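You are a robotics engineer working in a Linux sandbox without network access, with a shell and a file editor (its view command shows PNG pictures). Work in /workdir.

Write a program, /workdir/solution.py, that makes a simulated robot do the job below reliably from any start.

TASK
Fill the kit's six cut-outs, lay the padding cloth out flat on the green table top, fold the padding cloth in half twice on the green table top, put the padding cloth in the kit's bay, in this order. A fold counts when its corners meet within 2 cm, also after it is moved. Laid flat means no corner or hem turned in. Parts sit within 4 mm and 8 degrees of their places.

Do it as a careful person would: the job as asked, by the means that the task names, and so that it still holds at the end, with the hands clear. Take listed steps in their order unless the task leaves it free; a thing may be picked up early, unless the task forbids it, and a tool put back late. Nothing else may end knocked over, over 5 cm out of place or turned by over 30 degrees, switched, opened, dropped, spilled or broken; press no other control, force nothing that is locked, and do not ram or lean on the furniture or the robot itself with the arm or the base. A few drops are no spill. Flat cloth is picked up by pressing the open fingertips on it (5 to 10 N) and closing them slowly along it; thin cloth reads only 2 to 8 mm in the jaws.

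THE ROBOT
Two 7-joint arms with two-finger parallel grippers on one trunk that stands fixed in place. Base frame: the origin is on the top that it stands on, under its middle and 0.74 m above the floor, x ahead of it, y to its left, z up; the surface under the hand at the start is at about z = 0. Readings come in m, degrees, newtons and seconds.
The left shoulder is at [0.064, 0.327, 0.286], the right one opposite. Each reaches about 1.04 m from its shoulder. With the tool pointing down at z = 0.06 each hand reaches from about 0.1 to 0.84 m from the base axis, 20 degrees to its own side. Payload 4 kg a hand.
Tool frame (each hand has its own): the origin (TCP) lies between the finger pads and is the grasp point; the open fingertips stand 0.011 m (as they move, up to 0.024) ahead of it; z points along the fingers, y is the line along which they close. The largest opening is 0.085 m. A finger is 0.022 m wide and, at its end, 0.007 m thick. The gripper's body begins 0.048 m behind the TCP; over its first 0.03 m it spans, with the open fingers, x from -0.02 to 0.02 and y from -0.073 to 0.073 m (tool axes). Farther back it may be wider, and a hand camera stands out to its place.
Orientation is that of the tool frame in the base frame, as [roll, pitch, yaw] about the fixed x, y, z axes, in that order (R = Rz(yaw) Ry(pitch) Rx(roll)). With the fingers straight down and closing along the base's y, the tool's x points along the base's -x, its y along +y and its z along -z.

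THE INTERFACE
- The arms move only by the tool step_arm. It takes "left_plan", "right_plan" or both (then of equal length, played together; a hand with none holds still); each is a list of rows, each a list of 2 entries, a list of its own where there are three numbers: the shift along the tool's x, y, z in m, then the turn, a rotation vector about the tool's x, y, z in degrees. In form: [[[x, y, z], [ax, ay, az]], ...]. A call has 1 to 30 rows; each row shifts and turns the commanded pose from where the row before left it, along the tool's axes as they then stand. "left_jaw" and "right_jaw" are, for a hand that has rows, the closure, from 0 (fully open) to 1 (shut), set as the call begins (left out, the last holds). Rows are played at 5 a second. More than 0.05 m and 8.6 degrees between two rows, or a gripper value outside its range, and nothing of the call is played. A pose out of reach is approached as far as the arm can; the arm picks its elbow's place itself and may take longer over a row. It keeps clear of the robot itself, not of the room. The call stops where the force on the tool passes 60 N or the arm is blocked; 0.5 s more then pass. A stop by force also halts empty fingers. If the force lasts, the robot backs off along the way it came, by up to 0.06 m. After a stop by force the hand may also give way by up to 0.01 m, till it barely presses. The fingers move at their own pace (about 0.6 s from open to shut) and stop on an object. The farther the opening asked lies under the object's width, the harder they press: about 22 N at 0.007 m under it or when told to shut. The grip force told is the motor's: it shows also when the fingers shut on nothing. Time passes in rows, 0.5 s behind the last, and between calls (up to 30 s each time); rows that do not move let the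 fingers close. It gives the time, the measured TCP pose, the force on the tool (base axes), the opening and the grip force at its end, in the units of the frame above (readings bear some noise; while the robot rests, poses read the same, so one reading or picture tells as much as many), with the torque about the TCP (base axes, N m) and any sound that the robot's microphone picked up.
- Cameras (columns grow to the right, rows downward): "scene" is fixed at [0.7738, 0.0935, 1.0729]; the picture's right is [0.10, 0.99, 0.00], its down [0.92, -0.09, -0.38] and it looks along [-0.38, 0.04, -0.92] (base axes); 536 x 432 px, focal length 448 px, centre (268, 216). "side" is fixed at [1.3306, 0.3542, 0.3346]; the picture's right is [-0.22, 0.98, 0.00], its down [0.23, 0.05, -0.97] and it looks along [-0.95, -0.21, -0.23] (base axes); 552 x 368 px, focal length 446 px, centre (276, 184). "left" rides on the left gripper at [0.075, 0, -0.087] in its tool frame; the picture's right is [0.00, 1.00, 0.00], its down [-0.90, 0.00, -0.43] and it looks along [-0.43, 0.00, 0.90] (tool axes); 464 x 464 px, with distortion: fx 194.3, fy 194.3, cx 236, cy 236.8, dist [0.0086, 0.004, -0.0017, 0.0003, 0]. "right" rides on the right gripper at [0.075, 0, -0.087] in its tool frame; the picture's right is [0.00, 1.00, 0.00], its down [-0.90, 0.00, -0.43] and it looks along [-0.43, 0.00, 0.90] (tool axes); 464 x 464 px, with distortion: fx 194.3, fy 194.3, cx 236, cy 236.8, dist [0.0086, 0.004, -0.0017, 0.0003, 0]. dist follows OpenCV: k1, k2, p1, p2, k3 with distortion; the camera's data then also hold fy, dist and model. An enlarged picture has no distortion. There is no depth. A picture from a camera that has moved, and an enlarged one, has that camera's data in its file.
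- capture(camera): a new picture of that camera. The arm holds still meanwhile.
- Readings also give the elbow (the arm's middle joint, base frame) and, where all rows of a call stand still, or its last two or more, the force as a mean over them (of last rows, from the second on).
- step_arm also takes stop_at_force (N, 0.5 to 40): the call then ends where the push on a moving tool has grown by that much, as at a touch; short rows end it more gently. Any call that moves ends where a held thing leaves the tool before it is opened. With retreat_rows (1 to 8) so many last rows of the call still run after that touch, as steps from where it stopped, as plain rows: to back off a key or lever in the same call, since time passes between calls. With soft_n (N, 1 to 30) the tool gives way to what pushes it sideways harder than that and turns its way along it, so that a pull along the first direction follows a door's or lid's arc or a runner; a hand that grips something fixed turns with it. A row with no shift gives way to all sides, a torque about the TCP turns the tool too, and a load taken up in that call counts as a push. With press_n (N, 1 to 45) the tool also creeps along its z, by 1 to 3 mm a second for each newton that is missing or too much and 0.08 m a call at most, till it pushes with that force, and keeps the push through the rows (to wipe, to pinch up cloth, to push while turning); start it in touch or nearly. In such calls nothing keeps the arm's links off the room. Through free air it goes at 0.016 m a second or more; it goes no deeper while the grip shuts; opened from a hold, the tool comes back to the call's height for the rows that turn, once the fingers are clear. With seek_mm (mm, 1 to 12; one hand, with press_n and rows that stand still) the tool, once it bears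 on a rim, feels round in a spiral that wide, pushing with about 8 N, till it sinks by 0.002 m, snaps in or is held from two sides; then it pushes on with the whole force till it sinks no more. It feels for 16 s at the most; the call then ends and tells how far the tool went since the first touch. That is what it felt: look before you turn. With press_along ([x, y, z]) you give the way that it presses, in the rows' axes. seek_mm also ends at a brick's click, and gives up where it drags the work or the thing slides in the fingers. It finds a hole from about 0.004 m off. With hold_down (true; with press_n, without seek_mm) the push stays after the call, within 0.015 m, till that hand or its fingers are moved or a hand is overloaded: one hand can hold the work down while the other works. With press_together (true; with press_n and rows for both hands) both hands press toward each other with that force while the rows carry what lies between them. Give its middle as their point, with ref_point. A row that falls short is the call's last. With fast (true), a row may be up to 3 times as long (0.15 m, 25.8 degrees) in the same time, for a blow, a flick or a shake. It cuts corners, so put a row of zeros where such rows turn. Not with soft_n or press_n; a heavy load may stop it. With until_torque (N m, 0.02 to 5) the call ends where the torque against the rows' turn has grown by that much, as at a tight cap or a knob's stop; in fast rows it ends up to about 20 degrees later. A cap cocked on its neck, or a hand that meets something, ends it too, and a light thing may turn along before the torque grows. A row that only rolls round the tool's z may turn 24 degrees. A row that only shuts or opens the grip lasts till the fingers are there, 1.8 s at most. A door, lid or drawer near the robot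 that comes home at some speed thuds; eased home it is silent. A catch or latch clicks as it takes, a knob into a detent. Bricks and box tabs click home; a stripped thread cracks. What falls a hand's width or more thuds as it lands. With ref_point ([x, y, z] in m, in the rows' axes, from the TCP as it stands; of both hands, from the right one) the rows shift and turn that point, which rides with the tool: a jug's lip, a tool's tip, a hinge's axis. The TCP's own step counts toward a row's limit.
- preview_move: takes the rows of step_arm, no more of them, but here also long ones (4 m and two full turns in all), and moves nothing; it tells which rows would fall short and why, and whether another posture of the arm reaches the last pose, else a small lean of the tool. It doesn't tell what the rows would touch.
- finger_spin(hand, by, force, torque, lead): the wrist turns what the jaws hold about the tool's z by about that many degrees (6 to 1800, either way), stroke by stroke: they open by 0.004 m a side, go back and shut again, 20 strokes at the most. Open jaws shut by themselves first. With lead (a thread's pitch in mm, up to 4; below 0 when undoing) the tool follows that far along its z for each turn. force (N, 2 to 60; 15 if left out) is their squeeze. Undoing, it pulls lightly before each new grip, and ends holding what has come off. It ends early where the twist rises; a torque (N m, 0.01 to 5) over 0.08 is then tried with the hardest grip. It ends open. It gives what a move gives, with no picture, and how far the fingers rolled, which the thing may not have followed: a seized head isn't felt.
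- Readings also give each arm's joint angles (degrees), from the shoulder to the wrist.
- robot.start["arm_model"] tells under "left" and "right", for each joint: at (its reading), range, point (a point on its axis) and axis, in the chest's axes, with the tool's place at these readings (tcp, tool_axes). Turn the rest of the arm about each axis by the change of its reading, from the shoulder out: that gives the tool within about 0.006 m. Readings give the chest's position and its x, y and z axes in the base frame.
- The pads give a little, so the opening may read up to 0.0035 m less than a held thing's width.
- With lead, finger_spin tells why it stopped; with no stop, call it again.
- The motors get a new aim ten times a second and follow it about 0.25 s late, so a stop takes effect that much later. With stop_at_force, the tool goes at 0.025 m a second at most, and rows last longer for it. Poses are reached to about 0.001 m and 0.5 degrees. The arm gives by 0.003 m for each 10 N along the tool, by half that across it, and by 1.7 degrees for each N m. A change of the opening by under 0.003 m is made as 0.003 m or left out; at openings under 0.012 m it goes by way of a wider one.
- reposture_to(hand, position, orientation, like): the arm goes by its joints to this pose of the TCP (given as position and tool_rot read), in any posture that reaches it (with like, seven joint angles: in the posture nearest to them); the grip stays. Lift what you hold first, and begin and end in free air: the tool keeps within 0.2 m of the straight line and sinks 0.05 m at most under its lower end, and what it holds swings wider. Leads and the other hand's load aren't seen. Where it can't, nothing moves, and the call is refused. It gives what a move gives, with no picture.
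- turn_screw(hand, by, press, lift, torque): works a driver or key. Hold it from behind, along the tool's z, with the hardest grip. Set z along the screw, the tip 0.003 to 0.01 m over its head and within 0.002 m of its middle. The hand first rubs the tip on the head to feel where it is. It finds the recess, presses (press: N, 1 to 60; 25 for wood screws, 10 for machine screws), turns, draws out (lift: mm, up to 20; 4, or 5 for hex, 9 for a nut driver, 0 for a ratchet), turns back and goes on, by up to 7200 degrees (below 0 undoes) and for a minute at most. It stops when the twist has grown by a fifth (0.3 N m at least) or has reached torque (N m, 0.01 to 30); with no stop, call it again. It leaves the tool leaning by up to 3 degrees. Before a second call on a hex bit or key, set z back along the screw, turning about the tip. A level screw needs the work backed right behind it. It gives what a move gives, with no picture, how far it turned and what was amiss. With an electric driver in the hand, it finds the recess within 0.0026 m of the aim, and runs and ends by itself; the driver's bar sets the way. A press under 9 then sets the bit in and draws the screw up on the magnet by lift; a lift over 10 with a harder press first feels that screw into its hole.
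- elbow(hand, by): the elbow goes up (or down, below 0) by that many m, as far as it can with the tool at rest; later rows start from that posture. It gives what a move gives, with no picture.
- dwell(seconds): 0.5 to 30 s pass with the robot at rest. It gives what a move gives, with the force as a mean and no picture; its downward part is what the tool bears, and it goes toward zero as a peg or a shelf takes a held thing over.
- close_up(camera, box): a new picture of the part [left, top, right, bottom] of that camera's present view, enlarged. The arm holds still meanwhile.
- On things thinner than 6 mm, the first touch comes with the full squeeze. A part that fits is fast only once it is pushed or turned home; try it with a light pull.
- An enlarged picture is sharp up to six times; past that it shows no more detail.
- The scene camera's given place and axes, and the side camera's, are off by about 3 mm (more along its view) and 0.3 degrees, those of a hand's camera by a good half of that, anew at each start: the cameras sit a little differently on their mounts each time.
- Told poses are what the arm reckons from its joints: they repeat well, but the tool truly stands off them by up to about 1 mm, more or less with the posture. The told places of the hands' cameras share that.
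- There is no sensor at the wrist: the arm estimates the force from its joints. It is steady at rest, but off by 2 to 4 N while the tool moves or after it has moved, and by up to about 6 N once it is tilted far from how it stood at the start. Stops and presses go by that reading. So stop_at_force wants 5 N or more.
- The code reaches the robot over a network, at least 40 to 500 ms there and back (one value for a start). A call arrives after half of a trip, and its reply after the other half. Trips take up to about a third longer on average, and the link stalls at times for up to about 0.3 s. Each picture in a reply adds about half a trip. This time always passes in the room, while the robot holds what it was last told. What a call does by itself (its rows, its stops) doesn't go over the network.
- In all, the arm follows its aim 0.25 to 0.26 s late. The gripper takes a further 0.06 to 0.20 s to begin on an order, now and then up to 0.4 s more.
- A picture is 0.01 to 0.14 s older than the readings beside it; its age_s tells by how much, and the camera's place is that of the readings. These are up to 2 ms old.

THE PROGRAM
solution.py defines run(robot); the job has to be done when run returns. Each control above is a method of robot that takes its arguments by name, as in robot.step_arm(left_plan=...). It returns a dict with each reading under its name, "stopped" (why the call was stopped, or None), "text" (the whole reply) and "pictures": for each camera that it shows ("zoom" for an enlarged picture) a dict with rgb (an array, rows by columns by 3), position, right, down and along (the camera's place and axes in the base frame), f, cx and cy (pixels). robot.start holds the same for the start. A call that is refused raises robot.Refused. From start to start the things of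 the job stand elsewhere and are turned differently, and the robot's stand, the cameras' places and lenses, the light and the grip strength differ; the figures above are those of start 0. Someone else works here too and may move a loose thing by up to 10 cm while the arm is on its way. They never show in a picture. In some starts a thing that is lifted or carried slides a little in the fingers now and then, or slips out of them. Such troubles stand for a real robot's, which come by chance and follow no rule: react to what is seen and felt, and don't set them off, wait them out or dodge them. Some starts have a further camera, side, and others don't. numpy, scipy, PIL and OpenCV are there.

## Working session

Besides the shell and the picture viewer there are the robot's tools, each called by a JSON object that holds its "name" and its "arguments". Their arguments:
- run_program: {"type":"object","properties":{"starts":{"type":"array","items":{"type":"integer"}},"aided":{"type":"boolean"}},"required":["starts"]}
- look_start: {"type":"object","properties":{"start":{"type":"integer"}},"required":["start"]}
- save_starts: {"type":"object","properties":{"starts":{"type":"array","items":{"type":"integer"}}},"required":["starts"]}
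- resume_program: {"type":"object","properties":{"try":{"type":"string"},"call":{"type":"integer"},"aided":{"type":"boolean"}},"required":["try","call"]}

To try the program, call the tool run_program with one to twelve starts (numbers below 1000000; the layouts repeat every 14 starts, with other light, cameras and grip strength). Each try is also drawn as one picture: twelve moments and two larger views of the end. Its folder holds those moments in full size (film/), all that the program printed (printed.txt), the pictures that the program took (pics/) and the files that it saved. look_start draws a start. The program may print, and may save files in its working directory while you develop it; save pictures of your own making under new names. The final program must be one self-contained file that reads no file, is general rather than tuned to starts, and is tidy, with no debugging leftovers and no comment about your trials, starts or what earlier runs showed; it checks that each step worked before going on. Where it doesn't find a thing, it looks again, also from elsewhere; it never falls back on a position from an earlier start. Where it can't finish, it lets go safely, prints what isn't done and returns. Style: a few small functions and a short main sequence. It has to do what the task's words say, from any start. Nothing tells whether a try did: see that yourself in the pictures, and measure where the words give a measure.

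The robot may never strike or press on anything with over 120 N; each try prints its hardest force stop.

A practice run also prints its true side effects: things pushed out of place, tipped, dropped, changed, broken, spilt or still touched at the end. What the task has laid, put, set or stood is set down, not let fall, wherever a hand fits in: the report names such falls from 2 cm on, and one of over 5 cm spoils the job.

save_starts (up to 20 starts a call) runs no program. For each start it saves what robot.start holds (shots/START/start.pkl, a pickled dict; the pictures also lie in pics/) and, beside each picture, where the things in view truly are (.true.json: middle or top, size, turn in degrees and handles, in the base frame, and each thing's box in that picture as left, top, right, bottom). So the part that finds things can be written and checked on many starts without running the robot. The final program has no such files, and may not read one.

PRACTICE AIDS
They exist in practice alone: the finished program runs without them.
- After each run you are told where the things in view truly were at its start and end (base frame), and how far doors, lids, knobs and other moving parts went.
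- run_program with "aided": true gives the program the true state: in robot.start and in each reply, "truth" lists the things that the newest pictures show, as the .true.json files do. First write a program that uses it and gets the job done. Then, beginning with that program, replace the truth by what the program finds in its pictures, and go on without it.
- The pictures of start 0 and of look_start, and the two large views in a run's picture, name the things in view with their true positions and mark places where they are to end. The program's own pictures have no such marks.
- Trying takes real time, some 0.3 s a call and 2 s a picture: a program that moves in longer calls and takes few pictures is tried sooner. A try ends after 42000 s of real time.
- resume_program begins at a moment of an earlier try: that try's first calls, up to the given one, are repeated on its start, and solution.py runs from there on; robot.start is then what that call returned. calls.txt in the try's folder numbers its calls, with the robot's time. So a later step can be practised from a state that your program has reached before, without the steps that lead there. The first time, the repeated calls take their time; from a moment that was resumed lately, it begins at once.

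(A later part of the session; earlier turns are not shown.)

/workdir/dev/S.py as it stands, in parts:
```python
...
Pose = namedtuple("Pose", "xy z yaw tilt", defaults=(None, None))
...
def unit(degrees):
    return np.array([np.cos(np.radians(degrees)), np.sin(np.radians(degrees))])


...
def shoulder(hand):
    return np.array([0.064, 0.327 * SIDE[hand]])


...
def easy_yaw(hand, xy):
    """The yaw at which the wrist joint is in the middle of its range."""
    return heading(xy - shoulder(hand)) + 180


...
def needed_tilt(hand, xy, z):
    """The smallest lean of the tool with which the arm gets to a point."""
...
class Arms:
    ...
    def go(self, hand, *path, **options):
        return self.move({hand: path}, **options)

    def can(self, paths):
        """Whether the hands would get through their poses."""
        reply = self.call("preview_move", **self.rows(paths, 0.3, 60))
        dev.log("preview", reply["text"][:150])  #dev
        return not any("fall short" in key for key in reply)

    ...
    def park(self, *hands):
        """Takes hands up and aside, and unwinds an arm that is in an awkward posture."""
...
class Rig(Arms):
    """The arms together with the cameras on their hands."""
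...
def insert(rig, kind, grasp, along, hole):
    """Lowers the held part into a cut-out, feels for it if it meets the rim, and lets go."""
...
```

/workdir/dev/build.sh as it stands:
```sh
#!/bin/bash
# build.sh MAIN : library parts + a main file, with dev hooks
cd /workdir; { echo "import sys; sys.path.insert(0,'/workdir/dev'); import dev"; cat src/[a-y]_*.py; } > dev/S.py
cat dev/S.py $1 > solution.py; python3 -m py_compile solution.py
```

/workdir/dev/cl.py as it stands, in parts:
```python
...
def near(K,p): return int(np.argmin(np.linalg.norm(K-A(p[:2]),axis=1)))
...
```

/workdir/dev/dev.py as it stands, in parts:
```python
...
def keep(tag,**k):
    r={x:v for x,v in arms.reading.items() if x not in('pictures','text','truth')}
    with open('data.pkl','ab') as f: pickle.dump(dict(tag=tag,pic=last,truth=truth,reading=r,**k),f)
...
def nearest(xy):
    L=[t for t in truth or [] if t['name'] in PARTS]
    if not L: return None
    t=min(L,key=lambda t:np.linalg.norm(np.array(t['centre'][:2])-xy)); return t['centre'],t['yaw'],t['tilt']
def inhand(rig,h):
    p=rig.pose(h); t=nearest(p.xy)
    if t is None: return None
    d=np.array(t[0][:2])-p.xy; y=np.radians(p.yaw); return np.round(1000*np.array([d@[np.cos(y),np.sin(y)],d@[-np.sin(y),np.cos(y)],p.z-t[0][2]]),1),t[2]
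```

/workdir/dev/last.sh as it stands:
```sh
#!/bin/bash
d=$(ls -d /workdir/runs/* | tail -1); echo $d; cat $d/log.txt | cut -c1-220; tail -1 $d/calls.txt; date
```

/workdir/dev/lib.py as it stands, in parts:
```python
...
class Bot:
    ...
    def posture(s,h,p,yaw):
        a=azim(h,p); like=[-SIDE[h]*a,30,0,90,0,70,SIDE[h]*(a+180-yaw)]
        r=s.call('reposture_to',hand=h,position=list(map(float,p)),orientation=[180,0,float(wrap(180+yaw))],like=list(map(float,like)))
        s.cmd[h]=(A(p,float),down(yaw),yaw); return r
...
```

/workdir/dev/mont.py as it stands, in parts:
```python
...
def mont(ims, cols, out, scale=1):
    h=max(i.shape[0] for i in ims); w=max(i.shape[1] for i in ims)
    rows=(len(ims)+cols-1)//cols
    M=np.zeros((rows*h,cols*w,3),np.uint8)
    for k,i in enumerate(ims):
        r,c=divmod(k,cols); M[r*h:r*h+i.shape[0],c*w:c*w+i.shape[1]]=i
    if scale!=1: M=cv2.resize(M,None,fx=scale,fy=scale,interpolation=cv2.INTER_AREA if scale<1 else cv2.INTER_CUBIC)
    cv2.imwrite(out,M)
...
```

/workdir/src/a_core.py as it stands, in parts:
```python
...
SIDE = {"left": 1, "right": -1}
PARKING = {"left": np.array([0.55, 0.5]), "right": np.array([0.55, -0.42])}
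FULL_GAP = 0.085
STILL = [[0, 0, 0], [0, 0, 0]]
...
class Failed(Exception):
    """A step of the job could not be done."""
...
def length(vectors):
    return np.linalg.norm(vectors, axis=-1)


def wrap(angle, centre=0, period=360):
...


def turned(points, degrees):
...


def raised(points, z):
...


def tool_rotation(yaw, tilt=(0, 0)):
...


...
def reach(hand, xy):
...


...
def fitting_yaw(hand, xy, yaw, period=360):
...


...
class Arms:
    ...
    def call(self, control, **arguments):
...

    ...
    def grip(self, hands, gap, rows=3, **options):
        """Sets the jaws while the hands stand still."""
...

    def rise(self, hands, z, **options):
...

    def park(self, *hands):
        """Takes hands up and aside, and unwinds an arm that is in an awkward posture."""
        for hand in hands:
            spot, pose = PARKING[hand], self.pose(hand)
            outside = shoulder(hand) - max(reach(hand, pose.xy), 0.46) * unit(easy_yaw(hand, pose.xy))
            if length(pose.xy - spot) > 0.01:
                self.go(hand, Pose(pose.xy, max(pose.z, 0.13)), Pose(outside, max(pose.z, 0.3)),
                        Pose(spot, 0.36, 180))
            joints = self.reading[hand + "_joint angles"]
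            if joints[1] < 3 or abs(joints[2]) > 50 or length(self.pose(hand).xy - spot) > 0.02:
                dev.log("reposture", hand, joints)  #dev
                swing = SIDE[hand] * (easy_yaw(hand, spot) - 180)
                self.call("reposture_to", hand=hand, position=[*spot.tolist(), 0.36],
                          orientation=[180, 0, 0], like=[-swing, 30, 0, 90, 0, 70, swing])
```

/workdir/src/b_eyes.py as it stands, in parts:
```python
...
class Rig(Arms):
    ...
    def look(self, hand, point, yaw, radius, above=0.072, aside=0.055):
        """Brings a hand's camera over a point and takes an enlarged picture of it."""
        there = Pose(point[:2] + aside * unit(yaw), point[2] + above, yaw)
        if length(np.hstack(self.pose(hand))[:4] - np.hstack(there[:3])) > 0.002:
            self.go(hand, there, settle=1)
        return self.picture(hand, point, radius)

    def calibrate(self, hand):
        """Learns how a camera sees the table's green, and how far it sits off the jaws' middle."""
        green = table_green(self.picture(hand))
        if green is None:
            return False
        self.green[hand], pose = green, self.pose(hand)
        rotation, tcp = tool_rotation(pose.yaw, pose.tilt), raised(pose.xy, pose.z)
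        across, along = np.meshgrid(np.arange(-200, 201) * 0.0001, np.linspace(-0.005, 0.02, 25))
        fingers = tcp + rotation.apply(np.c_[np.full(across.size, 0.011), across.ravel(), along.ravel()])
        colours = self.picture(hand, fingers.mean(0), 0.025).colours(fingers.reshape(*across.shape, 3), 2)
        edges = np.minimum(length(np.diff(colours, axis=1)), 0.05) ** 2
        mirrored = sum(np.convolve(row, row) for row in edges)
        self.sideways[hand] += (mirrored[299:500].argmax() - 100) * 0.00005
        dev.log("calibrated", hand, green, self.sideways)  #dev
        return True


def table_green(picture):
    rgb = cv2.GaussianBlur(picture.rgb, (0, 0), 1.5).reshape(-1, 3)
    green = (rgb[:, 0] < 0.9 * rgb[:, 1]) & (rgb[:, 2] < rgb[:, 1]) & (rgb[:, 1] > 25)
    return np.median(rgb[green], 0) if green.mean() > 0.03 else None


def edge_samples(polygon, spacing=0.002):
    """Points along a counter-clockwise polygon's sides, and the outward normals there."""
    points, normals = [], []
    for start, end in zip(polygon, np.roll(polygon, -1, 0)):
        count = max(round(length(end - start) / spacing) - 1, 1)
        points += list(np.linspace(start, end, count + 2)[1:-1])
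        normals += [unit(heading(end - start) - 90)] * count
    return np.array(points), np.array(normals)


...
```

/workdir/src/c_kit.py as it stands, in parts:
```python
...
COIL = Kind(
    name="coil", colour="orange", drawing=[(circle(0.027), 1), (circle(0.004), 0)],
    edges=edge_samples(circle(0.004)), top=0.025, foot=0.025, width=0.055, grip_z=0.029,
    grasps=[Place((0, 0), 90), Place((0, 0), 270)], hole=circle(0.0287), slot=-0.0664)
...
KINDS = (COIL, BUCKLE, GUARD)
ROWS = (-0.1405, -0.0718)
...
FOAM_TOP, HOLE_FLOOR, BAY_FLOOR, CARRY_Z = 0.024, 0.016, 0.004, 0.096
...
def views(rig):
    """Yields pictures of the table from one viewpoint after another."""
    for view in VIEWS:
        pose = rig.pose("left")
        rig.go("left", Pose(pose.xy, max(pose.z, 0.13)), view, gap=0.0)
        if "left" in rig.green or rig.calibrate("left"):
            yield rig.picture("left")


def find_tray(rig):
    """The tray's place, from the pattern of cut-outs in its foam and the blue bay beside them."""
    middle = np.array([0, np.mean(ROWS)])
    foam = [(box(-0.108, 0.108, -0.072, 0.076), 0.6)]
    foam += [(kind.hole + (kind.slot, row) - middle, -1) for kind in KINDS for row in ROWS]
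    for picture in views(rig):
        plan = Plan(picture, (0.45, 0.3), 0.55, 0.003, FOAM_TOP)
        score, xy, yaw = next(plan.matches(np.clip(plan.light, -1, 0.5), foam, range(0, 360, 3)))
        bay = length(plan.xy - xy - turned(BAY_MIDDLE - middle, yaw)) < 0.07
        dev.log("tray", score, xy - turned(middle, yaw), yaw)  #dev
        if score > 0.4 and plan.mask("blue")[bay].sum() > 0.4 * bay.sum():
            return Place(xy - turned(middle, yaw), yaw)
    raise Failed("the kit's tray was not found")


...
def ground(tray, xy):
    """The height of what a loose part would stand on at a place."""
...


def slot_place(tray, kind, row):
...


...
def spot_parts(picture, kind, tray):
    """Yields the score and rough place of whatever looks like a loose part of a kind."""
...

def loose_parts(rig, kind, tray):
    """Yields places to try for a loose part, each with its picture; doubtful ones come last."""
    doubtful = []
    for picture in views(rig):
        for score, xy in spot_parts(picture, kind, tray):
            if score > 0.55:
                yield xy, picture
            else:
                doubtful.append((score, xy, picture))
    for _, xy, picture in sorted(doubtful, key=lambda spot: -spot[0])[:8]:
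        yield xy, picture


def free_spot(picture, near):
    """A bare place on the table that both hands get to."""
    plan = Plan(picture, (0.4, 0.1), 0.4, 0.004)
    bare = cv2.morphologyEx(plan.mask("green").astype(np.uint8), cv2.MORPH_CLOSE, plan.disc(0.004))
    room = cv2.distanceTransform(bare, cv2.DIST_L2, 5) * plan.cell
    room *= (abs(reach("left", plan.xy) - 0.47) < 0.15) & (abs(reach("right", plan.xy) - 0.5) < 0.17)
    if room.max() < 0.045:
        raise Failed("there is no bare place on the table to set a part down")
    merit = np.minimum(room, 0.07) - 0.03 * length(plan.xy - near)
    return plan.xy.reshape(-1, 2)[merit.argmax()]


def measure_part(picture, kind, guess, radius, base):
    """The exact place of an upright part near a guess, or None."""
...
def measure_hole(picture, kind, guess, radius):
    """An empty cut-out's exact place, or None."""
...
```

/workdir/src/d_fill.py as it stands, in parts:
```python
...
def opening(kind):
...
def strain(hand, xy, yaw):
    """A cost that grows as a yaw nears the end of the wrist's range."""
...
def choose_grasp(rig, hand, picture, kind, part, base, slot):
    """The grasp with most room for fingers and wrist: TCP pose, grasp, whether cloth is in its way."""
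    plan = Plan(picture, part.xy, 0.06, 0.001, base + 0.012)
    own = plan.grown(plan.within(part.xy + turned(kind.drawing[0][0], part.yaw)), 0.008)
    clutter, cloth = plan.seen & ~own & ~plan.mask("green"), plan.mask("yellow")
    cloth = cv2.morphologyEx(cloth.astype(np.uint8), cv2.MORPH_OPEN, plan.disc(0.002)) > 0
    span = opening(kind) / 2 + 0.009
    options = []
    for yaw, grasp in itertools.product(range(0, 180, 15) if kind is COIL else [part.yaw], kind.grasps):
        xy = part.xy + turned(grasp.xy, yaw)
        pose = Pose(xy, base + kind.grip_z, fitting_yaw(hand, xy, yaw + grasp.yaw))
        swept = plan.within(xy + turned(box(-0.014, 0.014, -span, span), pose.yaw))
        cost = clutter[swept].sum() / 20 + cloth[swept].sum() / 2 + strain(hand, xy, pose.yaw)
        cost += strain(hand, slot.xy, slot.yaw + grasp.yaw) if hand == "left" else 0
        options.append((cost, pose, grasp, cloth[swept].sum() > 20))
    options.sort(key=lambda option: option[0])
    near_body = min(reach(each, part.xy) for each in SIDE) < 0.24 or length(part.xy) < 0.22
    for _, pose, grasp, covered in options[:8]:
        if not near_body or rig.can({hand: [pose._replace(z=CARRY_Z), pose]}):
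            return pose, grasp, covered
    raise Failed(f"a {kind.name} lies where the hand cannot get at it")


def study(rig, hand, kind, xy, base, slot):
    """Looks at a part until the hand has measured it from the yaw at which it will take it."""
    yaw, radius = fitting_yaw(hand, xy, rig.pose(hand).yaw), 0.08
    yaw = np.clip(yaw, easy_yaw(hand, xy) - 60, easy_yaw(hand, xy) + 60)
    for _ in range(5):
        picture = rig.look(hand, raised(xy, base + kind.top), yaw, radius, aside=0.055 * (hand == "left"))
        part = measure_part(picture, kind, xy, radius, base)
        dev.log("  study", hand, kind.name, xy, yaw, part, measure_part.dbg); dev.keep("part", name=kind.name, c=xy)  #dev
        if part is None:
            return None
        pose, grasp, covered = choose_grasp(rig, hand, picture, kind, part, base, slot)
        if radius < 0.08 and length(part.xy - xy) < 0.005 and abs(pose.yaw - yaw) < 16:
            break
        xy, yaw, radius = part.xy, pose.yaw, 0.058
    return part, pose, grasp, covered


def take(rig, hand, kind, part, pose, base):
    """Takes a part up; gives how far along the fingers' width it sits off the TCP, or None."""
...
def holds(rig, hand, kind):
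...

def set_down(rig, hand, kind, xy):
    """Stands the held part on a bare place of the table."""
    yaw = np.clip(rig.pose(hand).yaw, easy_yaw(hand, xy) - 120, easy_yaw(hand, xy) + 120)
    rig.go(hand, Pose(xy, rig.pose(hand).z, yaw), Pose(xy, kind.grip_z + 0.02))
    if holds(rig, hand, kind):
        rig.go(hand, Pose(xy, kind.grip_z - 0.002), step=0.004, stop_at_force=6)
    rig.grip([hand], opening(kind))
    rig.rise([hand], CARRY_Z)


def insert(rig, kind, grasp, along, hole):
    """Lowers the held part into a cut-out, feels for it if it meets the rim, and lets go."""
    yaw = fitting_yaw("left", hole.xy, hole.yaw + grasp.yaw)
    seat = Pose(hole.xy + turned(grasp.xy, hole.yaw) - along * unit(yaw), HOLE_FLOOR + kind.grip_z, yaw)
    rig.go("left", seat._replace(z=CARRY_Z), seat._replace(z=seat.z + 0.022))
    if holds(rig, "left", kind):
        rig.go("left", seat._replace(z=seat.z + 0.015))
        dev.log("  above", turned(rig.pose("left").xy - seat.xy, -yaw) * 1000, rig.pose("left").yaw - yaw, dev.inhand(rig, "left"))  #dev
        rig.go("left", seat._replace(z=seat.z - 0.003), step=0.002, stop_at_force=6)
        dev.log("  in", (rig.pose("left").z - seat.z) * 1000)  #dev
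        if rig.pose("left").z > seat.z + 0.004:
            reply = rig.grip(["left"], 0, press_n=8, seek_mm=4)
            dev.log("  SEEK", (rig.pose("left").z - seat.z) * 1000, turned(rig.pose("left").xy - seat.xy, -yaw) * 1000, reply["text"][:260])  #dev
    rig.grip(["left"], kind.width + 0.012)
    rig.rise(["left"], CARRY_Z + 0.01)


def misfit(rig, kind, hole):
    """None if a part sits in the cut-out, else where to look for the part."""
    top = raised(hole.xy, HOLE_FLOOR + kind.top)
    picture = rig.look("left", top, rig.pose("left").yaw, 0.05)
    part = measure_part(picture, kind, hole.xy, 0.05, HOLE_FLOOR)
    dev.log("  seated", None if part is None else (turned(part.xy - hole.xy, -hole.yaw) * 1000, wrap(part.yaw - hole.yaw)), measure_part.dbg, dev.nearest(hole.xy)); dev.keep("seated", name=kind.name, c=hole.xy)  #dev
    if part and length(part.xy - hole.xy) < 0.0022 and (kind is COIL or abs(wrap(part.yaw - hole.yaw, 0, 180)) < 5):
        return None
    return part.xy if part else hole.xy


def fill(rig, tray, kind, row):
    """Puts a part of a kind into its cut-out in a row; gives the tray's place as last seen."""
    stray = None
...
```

View /workdir/start0/pics/000_scene.png

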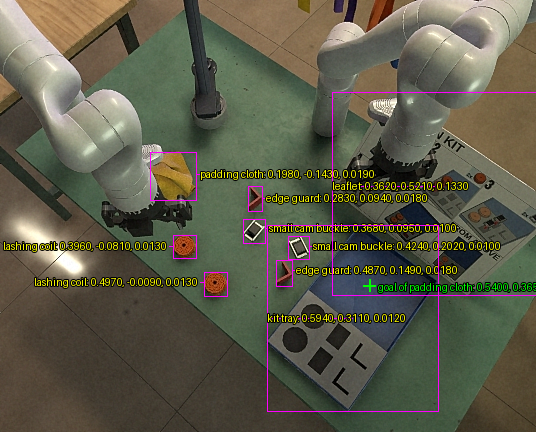

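```bash
cd /workdir && ls shots/3 shots/3/pics; python3 - <<'E'
import cv2,glob,sys,json
sys.path.insert(0,'dev'); from mont import mont
ims=[]
for s in (3,6,10,13):
    f=glob.glob(f'shots/{s}/pics/*scene.png')[0]; ims.append(cv2.imread(f))
mont(ims,2,'dev/m1.png',1.3)
E
cat runs/041_start6/log.txt | cut -c1-200 | grep -v preview | head -70
```

```text
shots/3:
pics
start.pkl

shots/3/pics:
000_left.json
000_left.png
000_left.true.json
000_right.json
000_right.png
000_right.true.json
000_scene.json
000_scene.png
000_scene.true.json
000_side.json
000_side.png
000_side.true.json
   15 calibrated left [74.6862 90.6906 70.2766] {left:-0.0005 right:0}
   15 tray 0.663 [0.3019 0.54  ] 90
   15 FILL coil -0.1405
   20   study left coil [0.46  0.158] 179.9 [[0.4591 0.1561] 0] [0.8928 1]
   22   study left coil [0.4591 0.1561] 165 [[0.4591 0.1562] 0] [0.9014 1]
   24   again [ 1.2107 -0.0829] [0.8866 1]
   28   grip 0.054 -1.348 [[-0.4  0.4 16.9] 0]
   31   hole [[-2.6072  0.5964] 90] [0.8092 0.9167]
   34   above [0.1948 0.3964] 0.1 [[-0.8 -0.2 17.6] 0]
   36    stopped: stopped in row 9 (left hand): the force on the tool changed by as much as was asked; the commanded pose now lies on the row's line
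   36   in 1.3
   40   seated [[0.0244 1.6595] -90] [0.8976 1] [[0.439 0.474 0.029] -173 0]
   40 FILL coil -0.0718
   46   study left coil [0.356 0.202] 179.8 [[0.3551 0.2027] 1.386e-23] [0.8925 1]
   48   study left coil [0.3551 0.2027] 165 [[0.355  0.2026] 0] [0.8962 1]
   49   again [0.7278 0.206 ] [0.9005 1]
   53   grip 0.0545 0.04094 [[-0.4 -0.1 15.7] 0]
   58   hole [[-1.972  0.465] 90] [0.7934 0.9306]
   60   above [-0.0811  0.065 ] 0.1 [[-0.2  0.  15.6] 0]
   63    stopped: stopped in row 9 (left hand): the force on the tool changed by as much as was asked; the commanded pose now lies on the row's line
   63   in -0.3
   67   seated [[0.0298 0.0803] -90] [0.901 1] [[0.372 0.474 0.029] -131 0]
   67 FILL buckle -0.1405
   79 calibrated right [69.0358 86.1055 66.6307] {left:-0.0005 right:-0.0023}
   82   study right buckle [0.322 0.306] 199.8 [[0.3222 0.3041] 116.3] [0.6721 0.8421]
   83   study right buckle [0.3222 0.3041] 206.3 [[0.3218 0.3041] 116.3] [0.6772 0.8158]
   85   again [0.1264 0.1845] [0.6833 0.8421]
   88   grip 0.0341 0.2937 [[ 4.  -0.  21.6] 0]
   90    stopped: stopped in row 2 (right hand): the held thing left the tool; the commanded pose is now the measured one
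  112   study right buckle [0.32  0.306] 200 [[0.3211 0.3036] 116.8] [0.6835 0.8947]
  114   study right buckle [0.3211 0.3036] 206.8 [[0.325  0.3059] 116.7] [0.6713 0.6053]
  116   again [-4.2069 -1.8564] [0.6652 0.8421]
  120   grip 0.0341 0.229 [[ 6.8 -0.1 21.2] 0]
  140   study left buckle [0.366 0.24 ] 180 [[0.3647 0.2367] 117.1] [0.7063 0.8421]
  142   study left buckle [0.3647 0.2367] 207.1 [[0.3646 0.2366] 117] [0.7074 0.9737]
  144   again [1.0121 0.8077] [0.6884 0.8947]
  147   grip 0.0341 0.01025 [[-0.8  0.4 22. ] 0]
  151   hole [[-2.6047 -0.0651] 90.02] [0.883 1]
  154   above [ 0.8554 -0.3654] -0.2218 [[-0.1 -0.2 22.1] 0]
  156    stopped: stopped in row 7 (left hand): the force on the tool changed by as much as was asked; the commanded pose now lies on the row's line
  156   in 8.9
  160    stopped: stopped in row 3 (left hand): it sank and bears again, or is held from two sides; the commanded pose is now the measured one
  160   SEEK 0.9 [ 0.5556 -0.0653] time: 159.6
left_position: [0.4392, 0.5465, 0.0479]
left_tool_rot: [179.8, 0.1, 0.2]
left_wrist_force: [-1.1, -0.2, -0.6]
left_mean force: [-1.13, -0.07, 5.98]
left_torque: [-0.05, 0.12, 0.05]
left_finger_gap: 0.0341
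left_grasp_force: 42.9
left_joint angles: [
  164   seated [[-0.2154 -0.3049] -0.005543] [0.5821 1] [[0.44 0.546 0.026] 90 0]
  164 FILL buckle -0.0718
  183   study right buckle [0.226 0.254] 200 None [0.5626 0.3947]
  201   study right buckle [0.338 0.336] 199.4 None [0.4105 0.1316]
  221   study right buckle [0.216 0.256] 200 [[0.2172 0.2587] 68.43] [0.604 0.7632]
  226   study right buckle [0.2172 0.2587] 338.4 [[0.2132 0.2594] 248.2] [0.5943 0.8421]
  227   again [-1.4184  0.3665] [0.5658 0.8421]
  231   grip 0.0341 0.3738 [[ 1.2  0.  21.1] 0]
  237    stopped: stopped in row 6 (right hand): the force on the tool changed by as much as was asked; the commanded pose now lies on the row's lin
  254   study left buckle [0.362 0.196] 179.9 None [0.3387 0.3947]
  260   study left buckle [0.288 0.162] 90.2 [[0.28   0.1637] 249] [0.6621 1]
  264   study left buckle [0.28   0.1637] 159 [[0.2793 0.1642] 248.5] [0.6472 1]
  265   again [ 5.7552 -1.9052] [0.5995 0.7105]
  269   grip 0.0341 -0.8896 [[-0.6 -0.1 21.1] 0]
  276   hole [[-1.8858 -1.3303] 89.92] [0.9185 0.9878]
  278   above [0.0459 0.2315] -0.1235 [[-0.7 -0.4 21.5] 1]
  281    stopped: stopped in row 7 (left hand): the force on the tool changed by as much as was asked; the commanded pose now lies on the row's line
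  281   in 7.4
  289   SEEK 0.3 [ 4.5552 -6.7625] time: 289.4
```

View /workdir/dev/m1.png

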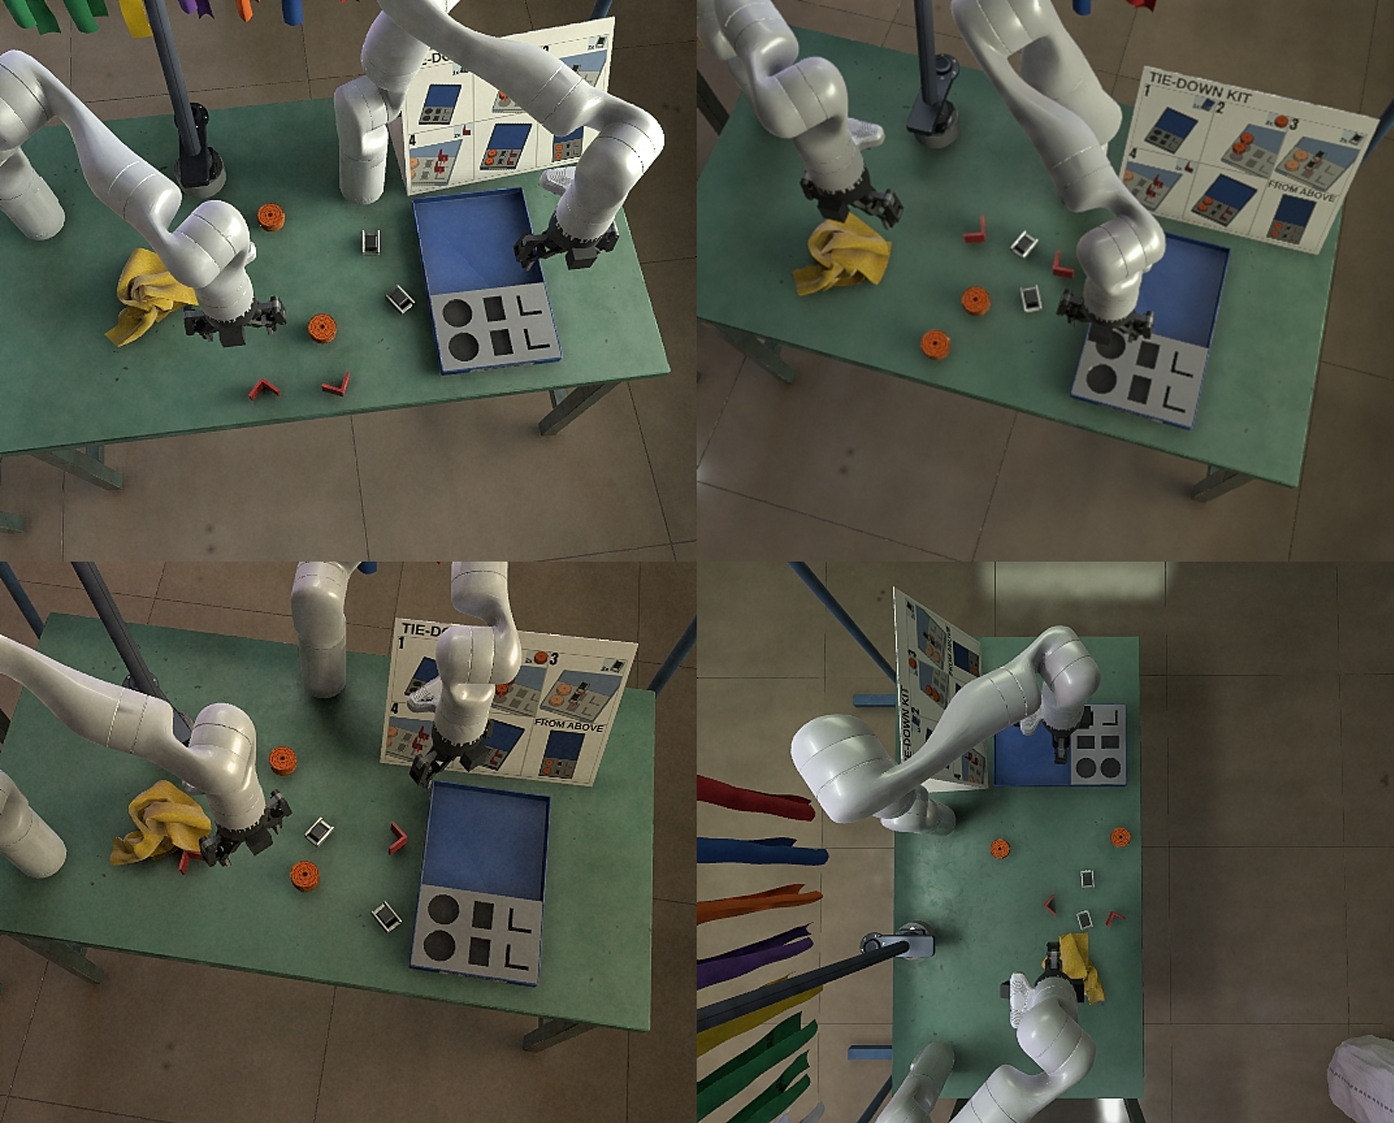

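```bash
cd /workdir && cat > dev/x3.py <<'E'

def run(robot):
    rig=Rig(robot); rig.park('right','left')
    # left with lean
    rig.go('left',Pose((0.42,0.33),0.2,180))
    for r in (0.13,0.16,0.2,0.24):
        for az in (0,-45):
            xy=shoulder('left')+r*unit(az); dev.log('LEFT',r,az,needed_tilt('left',xy,0.03),needed_tilt('left',xy,0.096))
            for lean in (15,25,35):
                t=lean*unit(az)
                rig.can({'left':[Pose(shoulder('left')+0.33*unit(az),0.096,180+az,t),Pose(xy,0.096,180+az,t),Pose(xy,0.03,180+az,t)]})
    for spot,z in (((0.55,0.5),0.36),((0.4,0.8),0.36),((0.2,0.9),0.4)):
        rig.go('left',Pose((0.55,0.5),0.36,180),Pose(spot,z,easy_yaw('left',spot)%360)); dev.log('PARK',spot,rig.reading['left_joint angles'],rig.reading['left_elbow'])
        for xy in ((0.2,0.33),(0.18,0.25),(0.236,0.36),(0.12,0.2)):
            xy=np.array(xy)
            for lean in (0,15):
                t=lean*unit(easy_yaw('right',xy))
                dev.log('RIGHT',xy,lean); rig.can({'right':[Pose((0.35,0.1),0.15,250,t),Pose(xy,0.096,270,t),Pose(xy,0.03,270,t)]})
E
dev/build.sh dev/x3.py
```

```text
(no output)
```

{"name": "run_program", "arguments": {"starts": [3], "aided": true}}

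```text
start 3: the program ran to its end; ended at 35 s after 54 calls; force stops 0; side effects: none; picture: runs/042_start3/film.png
truly, at the start (base frame, m): lashing coil middle [0.368, 0.213, 0.013], turned -141.0 degrees; small cam buckle middle [0.326, 0.369, 0.01], turned 124.0 degrees; edge guard middle [0.485, 0.094, 0.018], turned -43.0 degrees; lashing coil middle [0.118, 0.136, 0.013], turned 160.0 degrees; small cam buckle middle [0.196, 0.33, 0.01], turned -97.0 degrees; edge guard middle [0.476, 0.227, 0.018], turned 156.0 degrees; padding cloth middle [0.261, -0.113, 0.018], its own corners [[0.325, -0.204, 0.004], [0.312, -0.101, 0.001], [0.286, -0.021, 0.001], [0.169, -0.121, 0.002]], 22% lying open; green table top top [0.18, 0.21, 0.0], turned 90.0 degrees; kit's bay top [0.224, 0.54, 0.004], turned 90.0 degrees; kit tray middle [0.3, 0.54, 0.012], turned 90.0 degrees
truly, at the end (base frame, m): lashing coil middle [0.368, 0.213, 0.013], turned -141.0 degrees; small cam buckle middle [0.326, 0.369, 0.01], turned 124.0 degrees; edge guard middle [0.485, 0.094, 0.018], turned -43.0 degrees; lashing coil middle [0.118, 0.136, 0.013], turned 160.0 degrees; small cam buckle middle [0.196, 0.33, 0.01], turned -97.0 degrees; edge guard middle [0.476, 0.227, 0.018], turned 156.0 degrees; padding cloth middle [0.261, -0.113, 0.018], its own corners [[0.325, -0.204, 0.004], [0.312, -0.101, 0.001], [0.286, -0.021, 0.001], [0.169, -0.121, 0.002]], 22% lying open; green table top top [0.18, 0.21, 0.0], turned 90.0 degrees; kit's bay top [0.224, 0.54, 0.004], turned 90.0 degrees
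```

```bash
cd /workdir && dev/last.sh | cut -c1-150 | sed 's/hand would fall short/SHORT/'
```

```text
/workdir/runs/042_start3
   13 LEFT 0.13 0 [25. -0.] [22. -0.]
   13 preview left SHORT: row 3 (row 3: joint 4 at its end (1 is at the shoulder); short by 0.052 m and 0.0 degrees; no clear posture 
   13 preview every row is in reach
   13 preview every row is in reach
   13 LEFT 0.13 -45 [ 17.6777 -17.6777] [ 15.5563 -15.5563]
   13 preview left SHORT: row 3 (row 3: joint 4 at its end (1 is at the shoulder); short by 0.052 m and 0.0 degrees; no clear posture 
   13 preview every row is in reach
   13 preview every row is in reach
   13 LEFT 0.16 0 [19. -0.] [15. -0.]
   13 preview every row is in reach
   13 preview every row is in reach
   13 preview every row is in reach
   13 LEFT 0.16 -45 [ 13.435 -13.435] [ 10.6066 -10.6066]
   13 preview every row is in reach
   13 preview every row is in reach
   13 preview every row is in reach
   13 LEFT 0.2 0 [11. -0.] [ 7. -0.]
   13 preview every row is in reach
   13 preview every row is in reach
   13 preview every row is in reach
   13 LEFT 0.2 -45 [ 7.7782 -7.7782] [ 4.9497 -4.9497]
   13 preview every row is in reach
   13 preview every row is in reach
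   13 preview every row is in reach
   13 LEFT 0.24 0 [ 4. -0.] [-0.  0.]
   13 preview every row is in reach
   13 preview every row is in reach
   13 preview every row is in reach
   13 LEFT 0.24 -45 [ 2.8284 -2.8284] [-0.  0.]
   13 preview every row is in reach
   13 preview every row is in reach
   13 preview every row is in reach
   21 PARK [0.55 0.5] [-25.8 30.1 -12.8 57.2 6.2 93.3 -4.6] [0.246 0.426 0.6509]
   21 RIGHT [0.2  0.33] 0
   21 preview right SHORT: row 3 (row 3: the arm would meet the other arm; short by 0.013 m and 1.0 degrees; another posture of the ar
   21 RIGHT [0.2  0.33] 15
   21 preview every row is in reach
   21 RIGHT [0.18 0.25] 0
   21 preview every row is in reach
   21 RIGHT [0.18 0.25] 15
   21 preview every row is in reach
   21 RIGHT [0.236 0.36 ] 0
   21 preview every row is in reach
   21 RIGHT [0.236 0.36 ] 15
   21 preview every row is in reach
   21 RIGHT [0.12 0.2 ] 0
   21 preview every row is in reach
   21 RIGHT [0.12 0.2 ] 15
   21 preview every row is in reach
   26 PARK [0.4 0.8] [-54.6 40.2 -2 38.2 1.5 101.3 -1] [0.213 0.5542 0.6069]
   26 RIGHT [0.2  0.33] 0
   26 preview every row is in reach
   26 RIGHT [0.2  0.33] 15
   26 preview every row is in reach
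   26 RIGHT [0.18 0.25] 0
   26 preview every row is in reach
   26 RIGHT [0.18 0.25] 15
   26 preview every row is in reach
   26 RIGHT [0.236 0.36 ] 0
   26 preview every row is in reach
   26 RIGHT [0.236 0.36 ] 15
   26 preview every row is in reach
   26 RIGHT [0.12 0.2 ] 0
   26 preview every row is in reach
   26 RIGHT [0.12 0.2 ] 15
   26 preview every row is in reach
   33 PARK [0.2 0.9] [-75 40.8 5.3 29.7 -3.6 106.8 1] [0.126 0.5979 0.6039]
   33 RIGHT [0.2  0.33] 0
   33 preview every row is in reach
   33 RIGHT [0.2  0.33] 15
   33 preview every row is in reach
   33 RIGHT [0.18 0.25] 0
   33 preview every row is in reach
   33 RIGHT [0.18 0.25] 15
   33 preview every row is in reach
   33 RIGHT [0.236 0.36 ] 0
   33 preview every row is in reach
   33 RIGHT [0.236 0.36 ] 15
   33 preview every row is in reach
   33 RIGHT [0.12 0.2 ] 0
   33 preview every row is in reach
   33 RIGHT [0.12 0.2 ] 15
   33 preview every row is in reach
54 34.8 s preview_move
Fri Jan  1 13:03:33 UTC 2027
```

```bash
cd /workdir && python3 - <<'E'
import re
def sub(f,a,b):
    s=open(f).read(); assert s.count(a)==1,(f,a,s.count(a)); open(f,'w').write(s.replace(a,b))
f='src/a_core.py'
s=open(f).read()
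i=s.index('    def park(self')
s=s[:i]+'''    def travel(self, hand, goal, *rest, **options):
        """Goes to a pose on an arc round the shoulder, which a straight line may pass too near."""
        here = self.pose(hand)
        ends = [(easy_yaw(hand, xy), reach(hand, xy), z, here.yaw if yaw is None else yaw)
                for xy, z, yaw, _ in (here, goal)]
        arc = np.linspace(*ends, 2 + int(abs(ends[1][0] - ends[0][0]) / 25))[1:-1]
        path = [Pose(shoulder(hand) - max(out, 0.29) * unit(angle), z, yaw) for angle, out, z, yaw in arc]
        return self.go(hand, *path, goal, *rest, **options)

    def park(self, hand, swing=20):
        """Takes a hand up and aside, and unwinds its arm if that is in an awkward posture."""
        spot, pose = shoulder(hand) + 0.52 * unit(SIDE[hand] * swing), self.pose(hand)
        outside = shoulder(hand) - max(reach(hand, pose.xy), 0.46) * unit(easy_yaw(hand, pose.xy))
        if length(pose.xy - spot) > 0.01:
            self.go(hand, Pose(pose.xy, max(pose.z, 0.13)), Pose(outside, max(pose.z, 0.3)))
            self.travel(hand, Pose(spot, 0.36, 180))
        joints = self.reading[hand + "_joint angles"]
        if joints[1] < 3 or abs(joints[2]) > 50 or length(self.pose(hand).xy - spot) > 0.02:
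            dev.log("reposture", hand, joints)  #dev
            self.call("reposture_to", hand=hand, position=[*spot.tolist(), 0.36],
                      orientation=[180, 0, 0], like=[-swing, 30, 0, 90, 0, 70, swing])
'''
s=s.replace('PARKING = {"left": np.array([0.55, 0.5]), "right": np.array([0.55, -0.42])}\n','')
open(f,'w').write(s)

f='src/b_eyes.py'
s=open(f).read()
i=s.index('    def calibrate(self'); j=s.index('def table_green')
s=s[:i]+'''    def balance(self, hand):
        """Learns how a camera sees the table's green; tells whether that is known."""
        if hand not in self.green:
            rgb = cv2.GaussianBlur(self.picture(hand).rgb, (0, 0), 1.5).reshape(-1, 3)
            green = (rgb[:, 0] < 0.9 * rgb[:, 1]) & (rgb[:, 2] < rgb[:, 1]) & (rgb[:, 1] > 25)
            if green.mean() > 0.03:
                self.green[hand] = np.median(rgb[green], 0)
        return hand in self.green


'''+s[s.index('def edge_samples'):]
s=s.replace('self.go(hand, there, settle=1)','self.travel(hand, there, settle=1)')
open(f,'w').write(s)

f='src/c_kit.py'
sub(f,'''        rig.go("left", Pose(pose.xy, max(pose.z, 0.13)), view, gap=0.0)
        if "left" in rig.green or rig.calibrate("left"):''','''        outside = shoulder("left") - max(reach("left", pose.xy), 0.4) * unit(easy_yaw("left", pose.xy))
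        rig.go("left", Pose(pose.xy, max(pose.z, 0.13)), Pose(outside, max(pose.z, 0.16)), view, gap=0.0)
        if rig.balance("left"):''')
sub(f,'(abs(reach("left", plan.xy) - 0.47) < 0.15)','(abs(reach("left", plan.xy) - 0.48) < 0.13)')

f='src/d_fill.py'
s=open(f).read()
s=s.replace('''        picture = rig.look(hand, raised(xy, base + kind.top), yaw, radius, aside=0.055 * (hand == "left"))''','''        picture = rig.look(hand, raised(xy, base + kind.top), yaw, radius)''')
s=s.replace('''        if radius < 0.08 and length(part.xy - xy) < 0.005 and abs(pose.yaw - yaw) < 16:
            break
        xy, yaw, radius = part.xy, pose.yaw, 0.058''','''        if radius < 0.08 and length(part.xy - xy) < 0.005 and (abs(pose.yaw - yaw) < 16 or hand == "right"):
            break
        xy, yaw, radius = part.xy, pose.yaw if hand == "left" else yaw, 0.058''')
s=s.replace('''        cost += strain(hand, slot.xy, slot.yaw + grasp.yaw) if hand == "left" else 0
''','''        cost += abs(pose.yaw - rig.pose(hand).yaw) / 150
        cost += strain(hand, slot.xy, slot.yaw + grasp.yaw) if hand == "left" else 0
''')
i=s.index('def set_down')
s=s[:i]+'''def set_down(rig, hand, kind, xy):
    """Stands the held part on a bare place of the table."""
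    yaw = np.clip(rig.pose(hand).yaw, easy_yaw(hand, xy) - 120, easy_yaw(hand, xy) + 120)
    rig.travel(hand, Pose(xy, rig.pose(hand).z, yaw), Pose(xy, kind.grip_z + 0.02))
    if holds(rig, hand, kind):
        rig.go(hand, Pose(xy, kind.grip_z - 0.002), step=0.004, stop_at_force=6)
    rig.grip([hand], opening(kind))
    rig.rise([hand], CARRY_Z)


def centre_camera(rig):
    """Learns from a held coil how far the left camera sits off the jaws' middle."""
    pose = rig.pose("left")
    base = pose.z - COIL.grip_z
    coil = measure_part(rig.picture("left", raised(pose.xy, base + COIL.top), 0.04), COIL, pose.xy, 0.042, base)
    if coil:
        rig.sideways["left"] -= (coil.xy - pose.xy) @ unit(pose.yaw - 90) * -1
    dev.log("  centred", rig.sideways, measure_part.dbg)  #dev


def fetch(rig, tray, kind, slot, stray):
    """Tries to get a loose part into the left hand; gives the grasp, its offset and a bare place."""
    for xy, picture in loose_parts(rig, kind, tray, stray):
        spare, base = free_spot(picture, xy), ground(tray, xy)
        hand = "left" if reach("left", xy) > 0.275 else "right"
        if hand == "right":
            rig.park("left", np.clip(easy_yaw("left", xy) - 125, 20, 55))
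            rig.go("right", Pose(spare, 0.3, 200), gap=0.0)
            rig.balance("right")
        found = study(rig, hand, kind, xy, base, slot)
        if found:
            part, pose, grasp, covered = found
            if covered: dev.log("COVERED")  #dev
            along = take(rig, hand, kind, part, pose, base)
            if along is not None and hand == "left" and base < FOAM_TOP:
                return grasp, along, spare
            if along is not None:
                set_down(rig, hand, kind, spare)
        if hand == "right":
            rig.park(hand)
        if found:
            return None
    raise Failed(f"no loose {kind.name} was found")


def find_hole(rig, kind, grasp, slots):
    """The first empty one of some cut-outs, seen from the yaw at which the part will go in."""
    for slot in slots:
        yaw = fitting_yaw("left", slot.xy, slot.yaw + grasp.yaw)
        hole = measure_hole(rig.look("left", raised(slot.xy, FOAM_TOP), yaw, 0.058), kind, slot, 0.058)
        dev.log("  hole", None if hole is None else ((hole.xy - slot.xy) * 1000, hole.yaw), measure_hole.dbg); dev.keep("hole", name=kind.name, c=slot.xy)  #dev
        if hole:
            return hole
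    return None


def insert(rig, kind, grasp, along, hole):
    """Lowers the held part into a cut-out, feeling for it at the rim; gives where it sank, or None."""
    yaw = fitting_yaw("left", hole.xy, hole.yaw + grasp.yaw)
    seat = Pose(hole.xy + turned(grasp.xy, hole.yaw) - along * unit(yaw), HOLE_FLOOR + kind.grip_z, yaw)
    rig.go("left", seat._replace(z=CARRY_Z), seat._replace(z=seat.z + 0.022))
    if holds(rig, "left", kind):
        rig.go("left", seat._replace(z=seat.z + 0.015))
        dev.log("  above", turned(rig.pose("left").xy - seat.xy, -yaw) * 1000, rig.pose("left").yaw - yaw, dev.inhand(rig, "left"))  #dev
        rig.go("left", seat._replace(z=seat.z - 0.003), step=0.002, stop_at_force=6)
        dev.log("  in", (rig.pose("left").z - seat.z) * 1000)  #dev
        if rig.pose("left").z > seat.z + 0.004:
            rig.grip(["left"], 0, press_n=8, seek_mm=4)
            dev.log("  SEEK", (rig.pose("left").z - seat.z) * 1000, turned(rig.pose("left").xy - seat.xy, -yaw) * 1000)  #dev
    reached = rig.pose("left")
    if reached.z < seat.z + 0.005:
        rig.grip(["left"], kind.width + 0.012)
    rig.rise(["left"], CARRY_Z + 0.01)
    return hole.xy + reached.xy - seat.xy if reached.z < seat.z + 0.005 else None


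def fill(rig, tray, kind, rows):
    """Puts a loose part into the first empty cut-out for its kind; gives the tray's place."""
    stray = None
    for _ in range(8):
        slots = [slot_place(tray, kind, row) for row in rows]
        held, stray = fetch(rig, tray, kind, slots[0], stray), None
        if not held:
            continue
        grasp, along, spare = held
        if kind is COIL:
            centre_camera(rig)
        hole = find_hole(rig, kind, grasp, slots)
        sunk = insert(rig, kind, grasp, along, hole) if hole and holds(rig, "left", kind) else None
        if sunk is None and holds(rig, "left", kind):
            set_down(rig, "left", kind, spare)
        elif hole:
            picture = rig.look("left", raised(hole.xy, HOLE_FLOOR + kind.top), rig.pose("left").yaw, 0.055)
            part = measure_part(picture, kind, hole.xy, 0.055, HOLE_FLOOR)
            dev.log("  seated", None if part is None or sunk is None else (turned(part.xy - sunk, -hole.yaw) * 1000, wrap(part.yaw - hole.yaw)), measure_part.dbg, dev.nearest(hole.xy)); dev.keep("seated", name=kind.name, c=hole.xy)  #dev
            if part and sunk is not None and length(part.xy - sunk) < 0.005:
                return tray
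            stray = part and part.xy
        tray = find_tray(rig)
    raise Failed(f"a {kind.name} could not be seated")
'''
s=s.replace('rig.sideways["left"] -= (coil.xy - pose.xy) @ unit(pose.yaw - 90) * -1','rig.sideways["left"] += tool_rotation(pose.yaw).inv().apply(raised(coil.xy - pose.xy, 0))[1]')
open(f,'w').write(s)
f='src/c_kit.py'
sub(f,'''def loose_parts(rig, kind, tray):''','''def loose_parts(rig, kind, tray, stray):''')
sub(f,'''    for picture in views(rig):
        for score, xy in spot_parts(picture, kind, tray):''','''    for picture in views(rig):
        if stray is not None:
            yield stray, picture
            stray = None
        for score, xy in spot_parts(picture, kind, tray):''')
E
cat > dev/x2.py <<'E'

def run(robot):
    rig=Rig(robot); rig.park('right'); rig.park('left')
    try:
        tray=find_tray(rig)
        for kind in KINDS:
            for rows in (ROWS,ROWS[::-1]):
                dev.log('FILL',kind.name,rows[0]); tray=fill(rig,tray,kind,rows)
        rig.park('left'); dev.log('DONE calls',dev.N)
    except Failed as e: dev.log('FAILED',e)
    dev.log('real',dev.time.time()-dev.T0)
E
dev/build.sh dev/x2.py
```

```text
(no output)
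```

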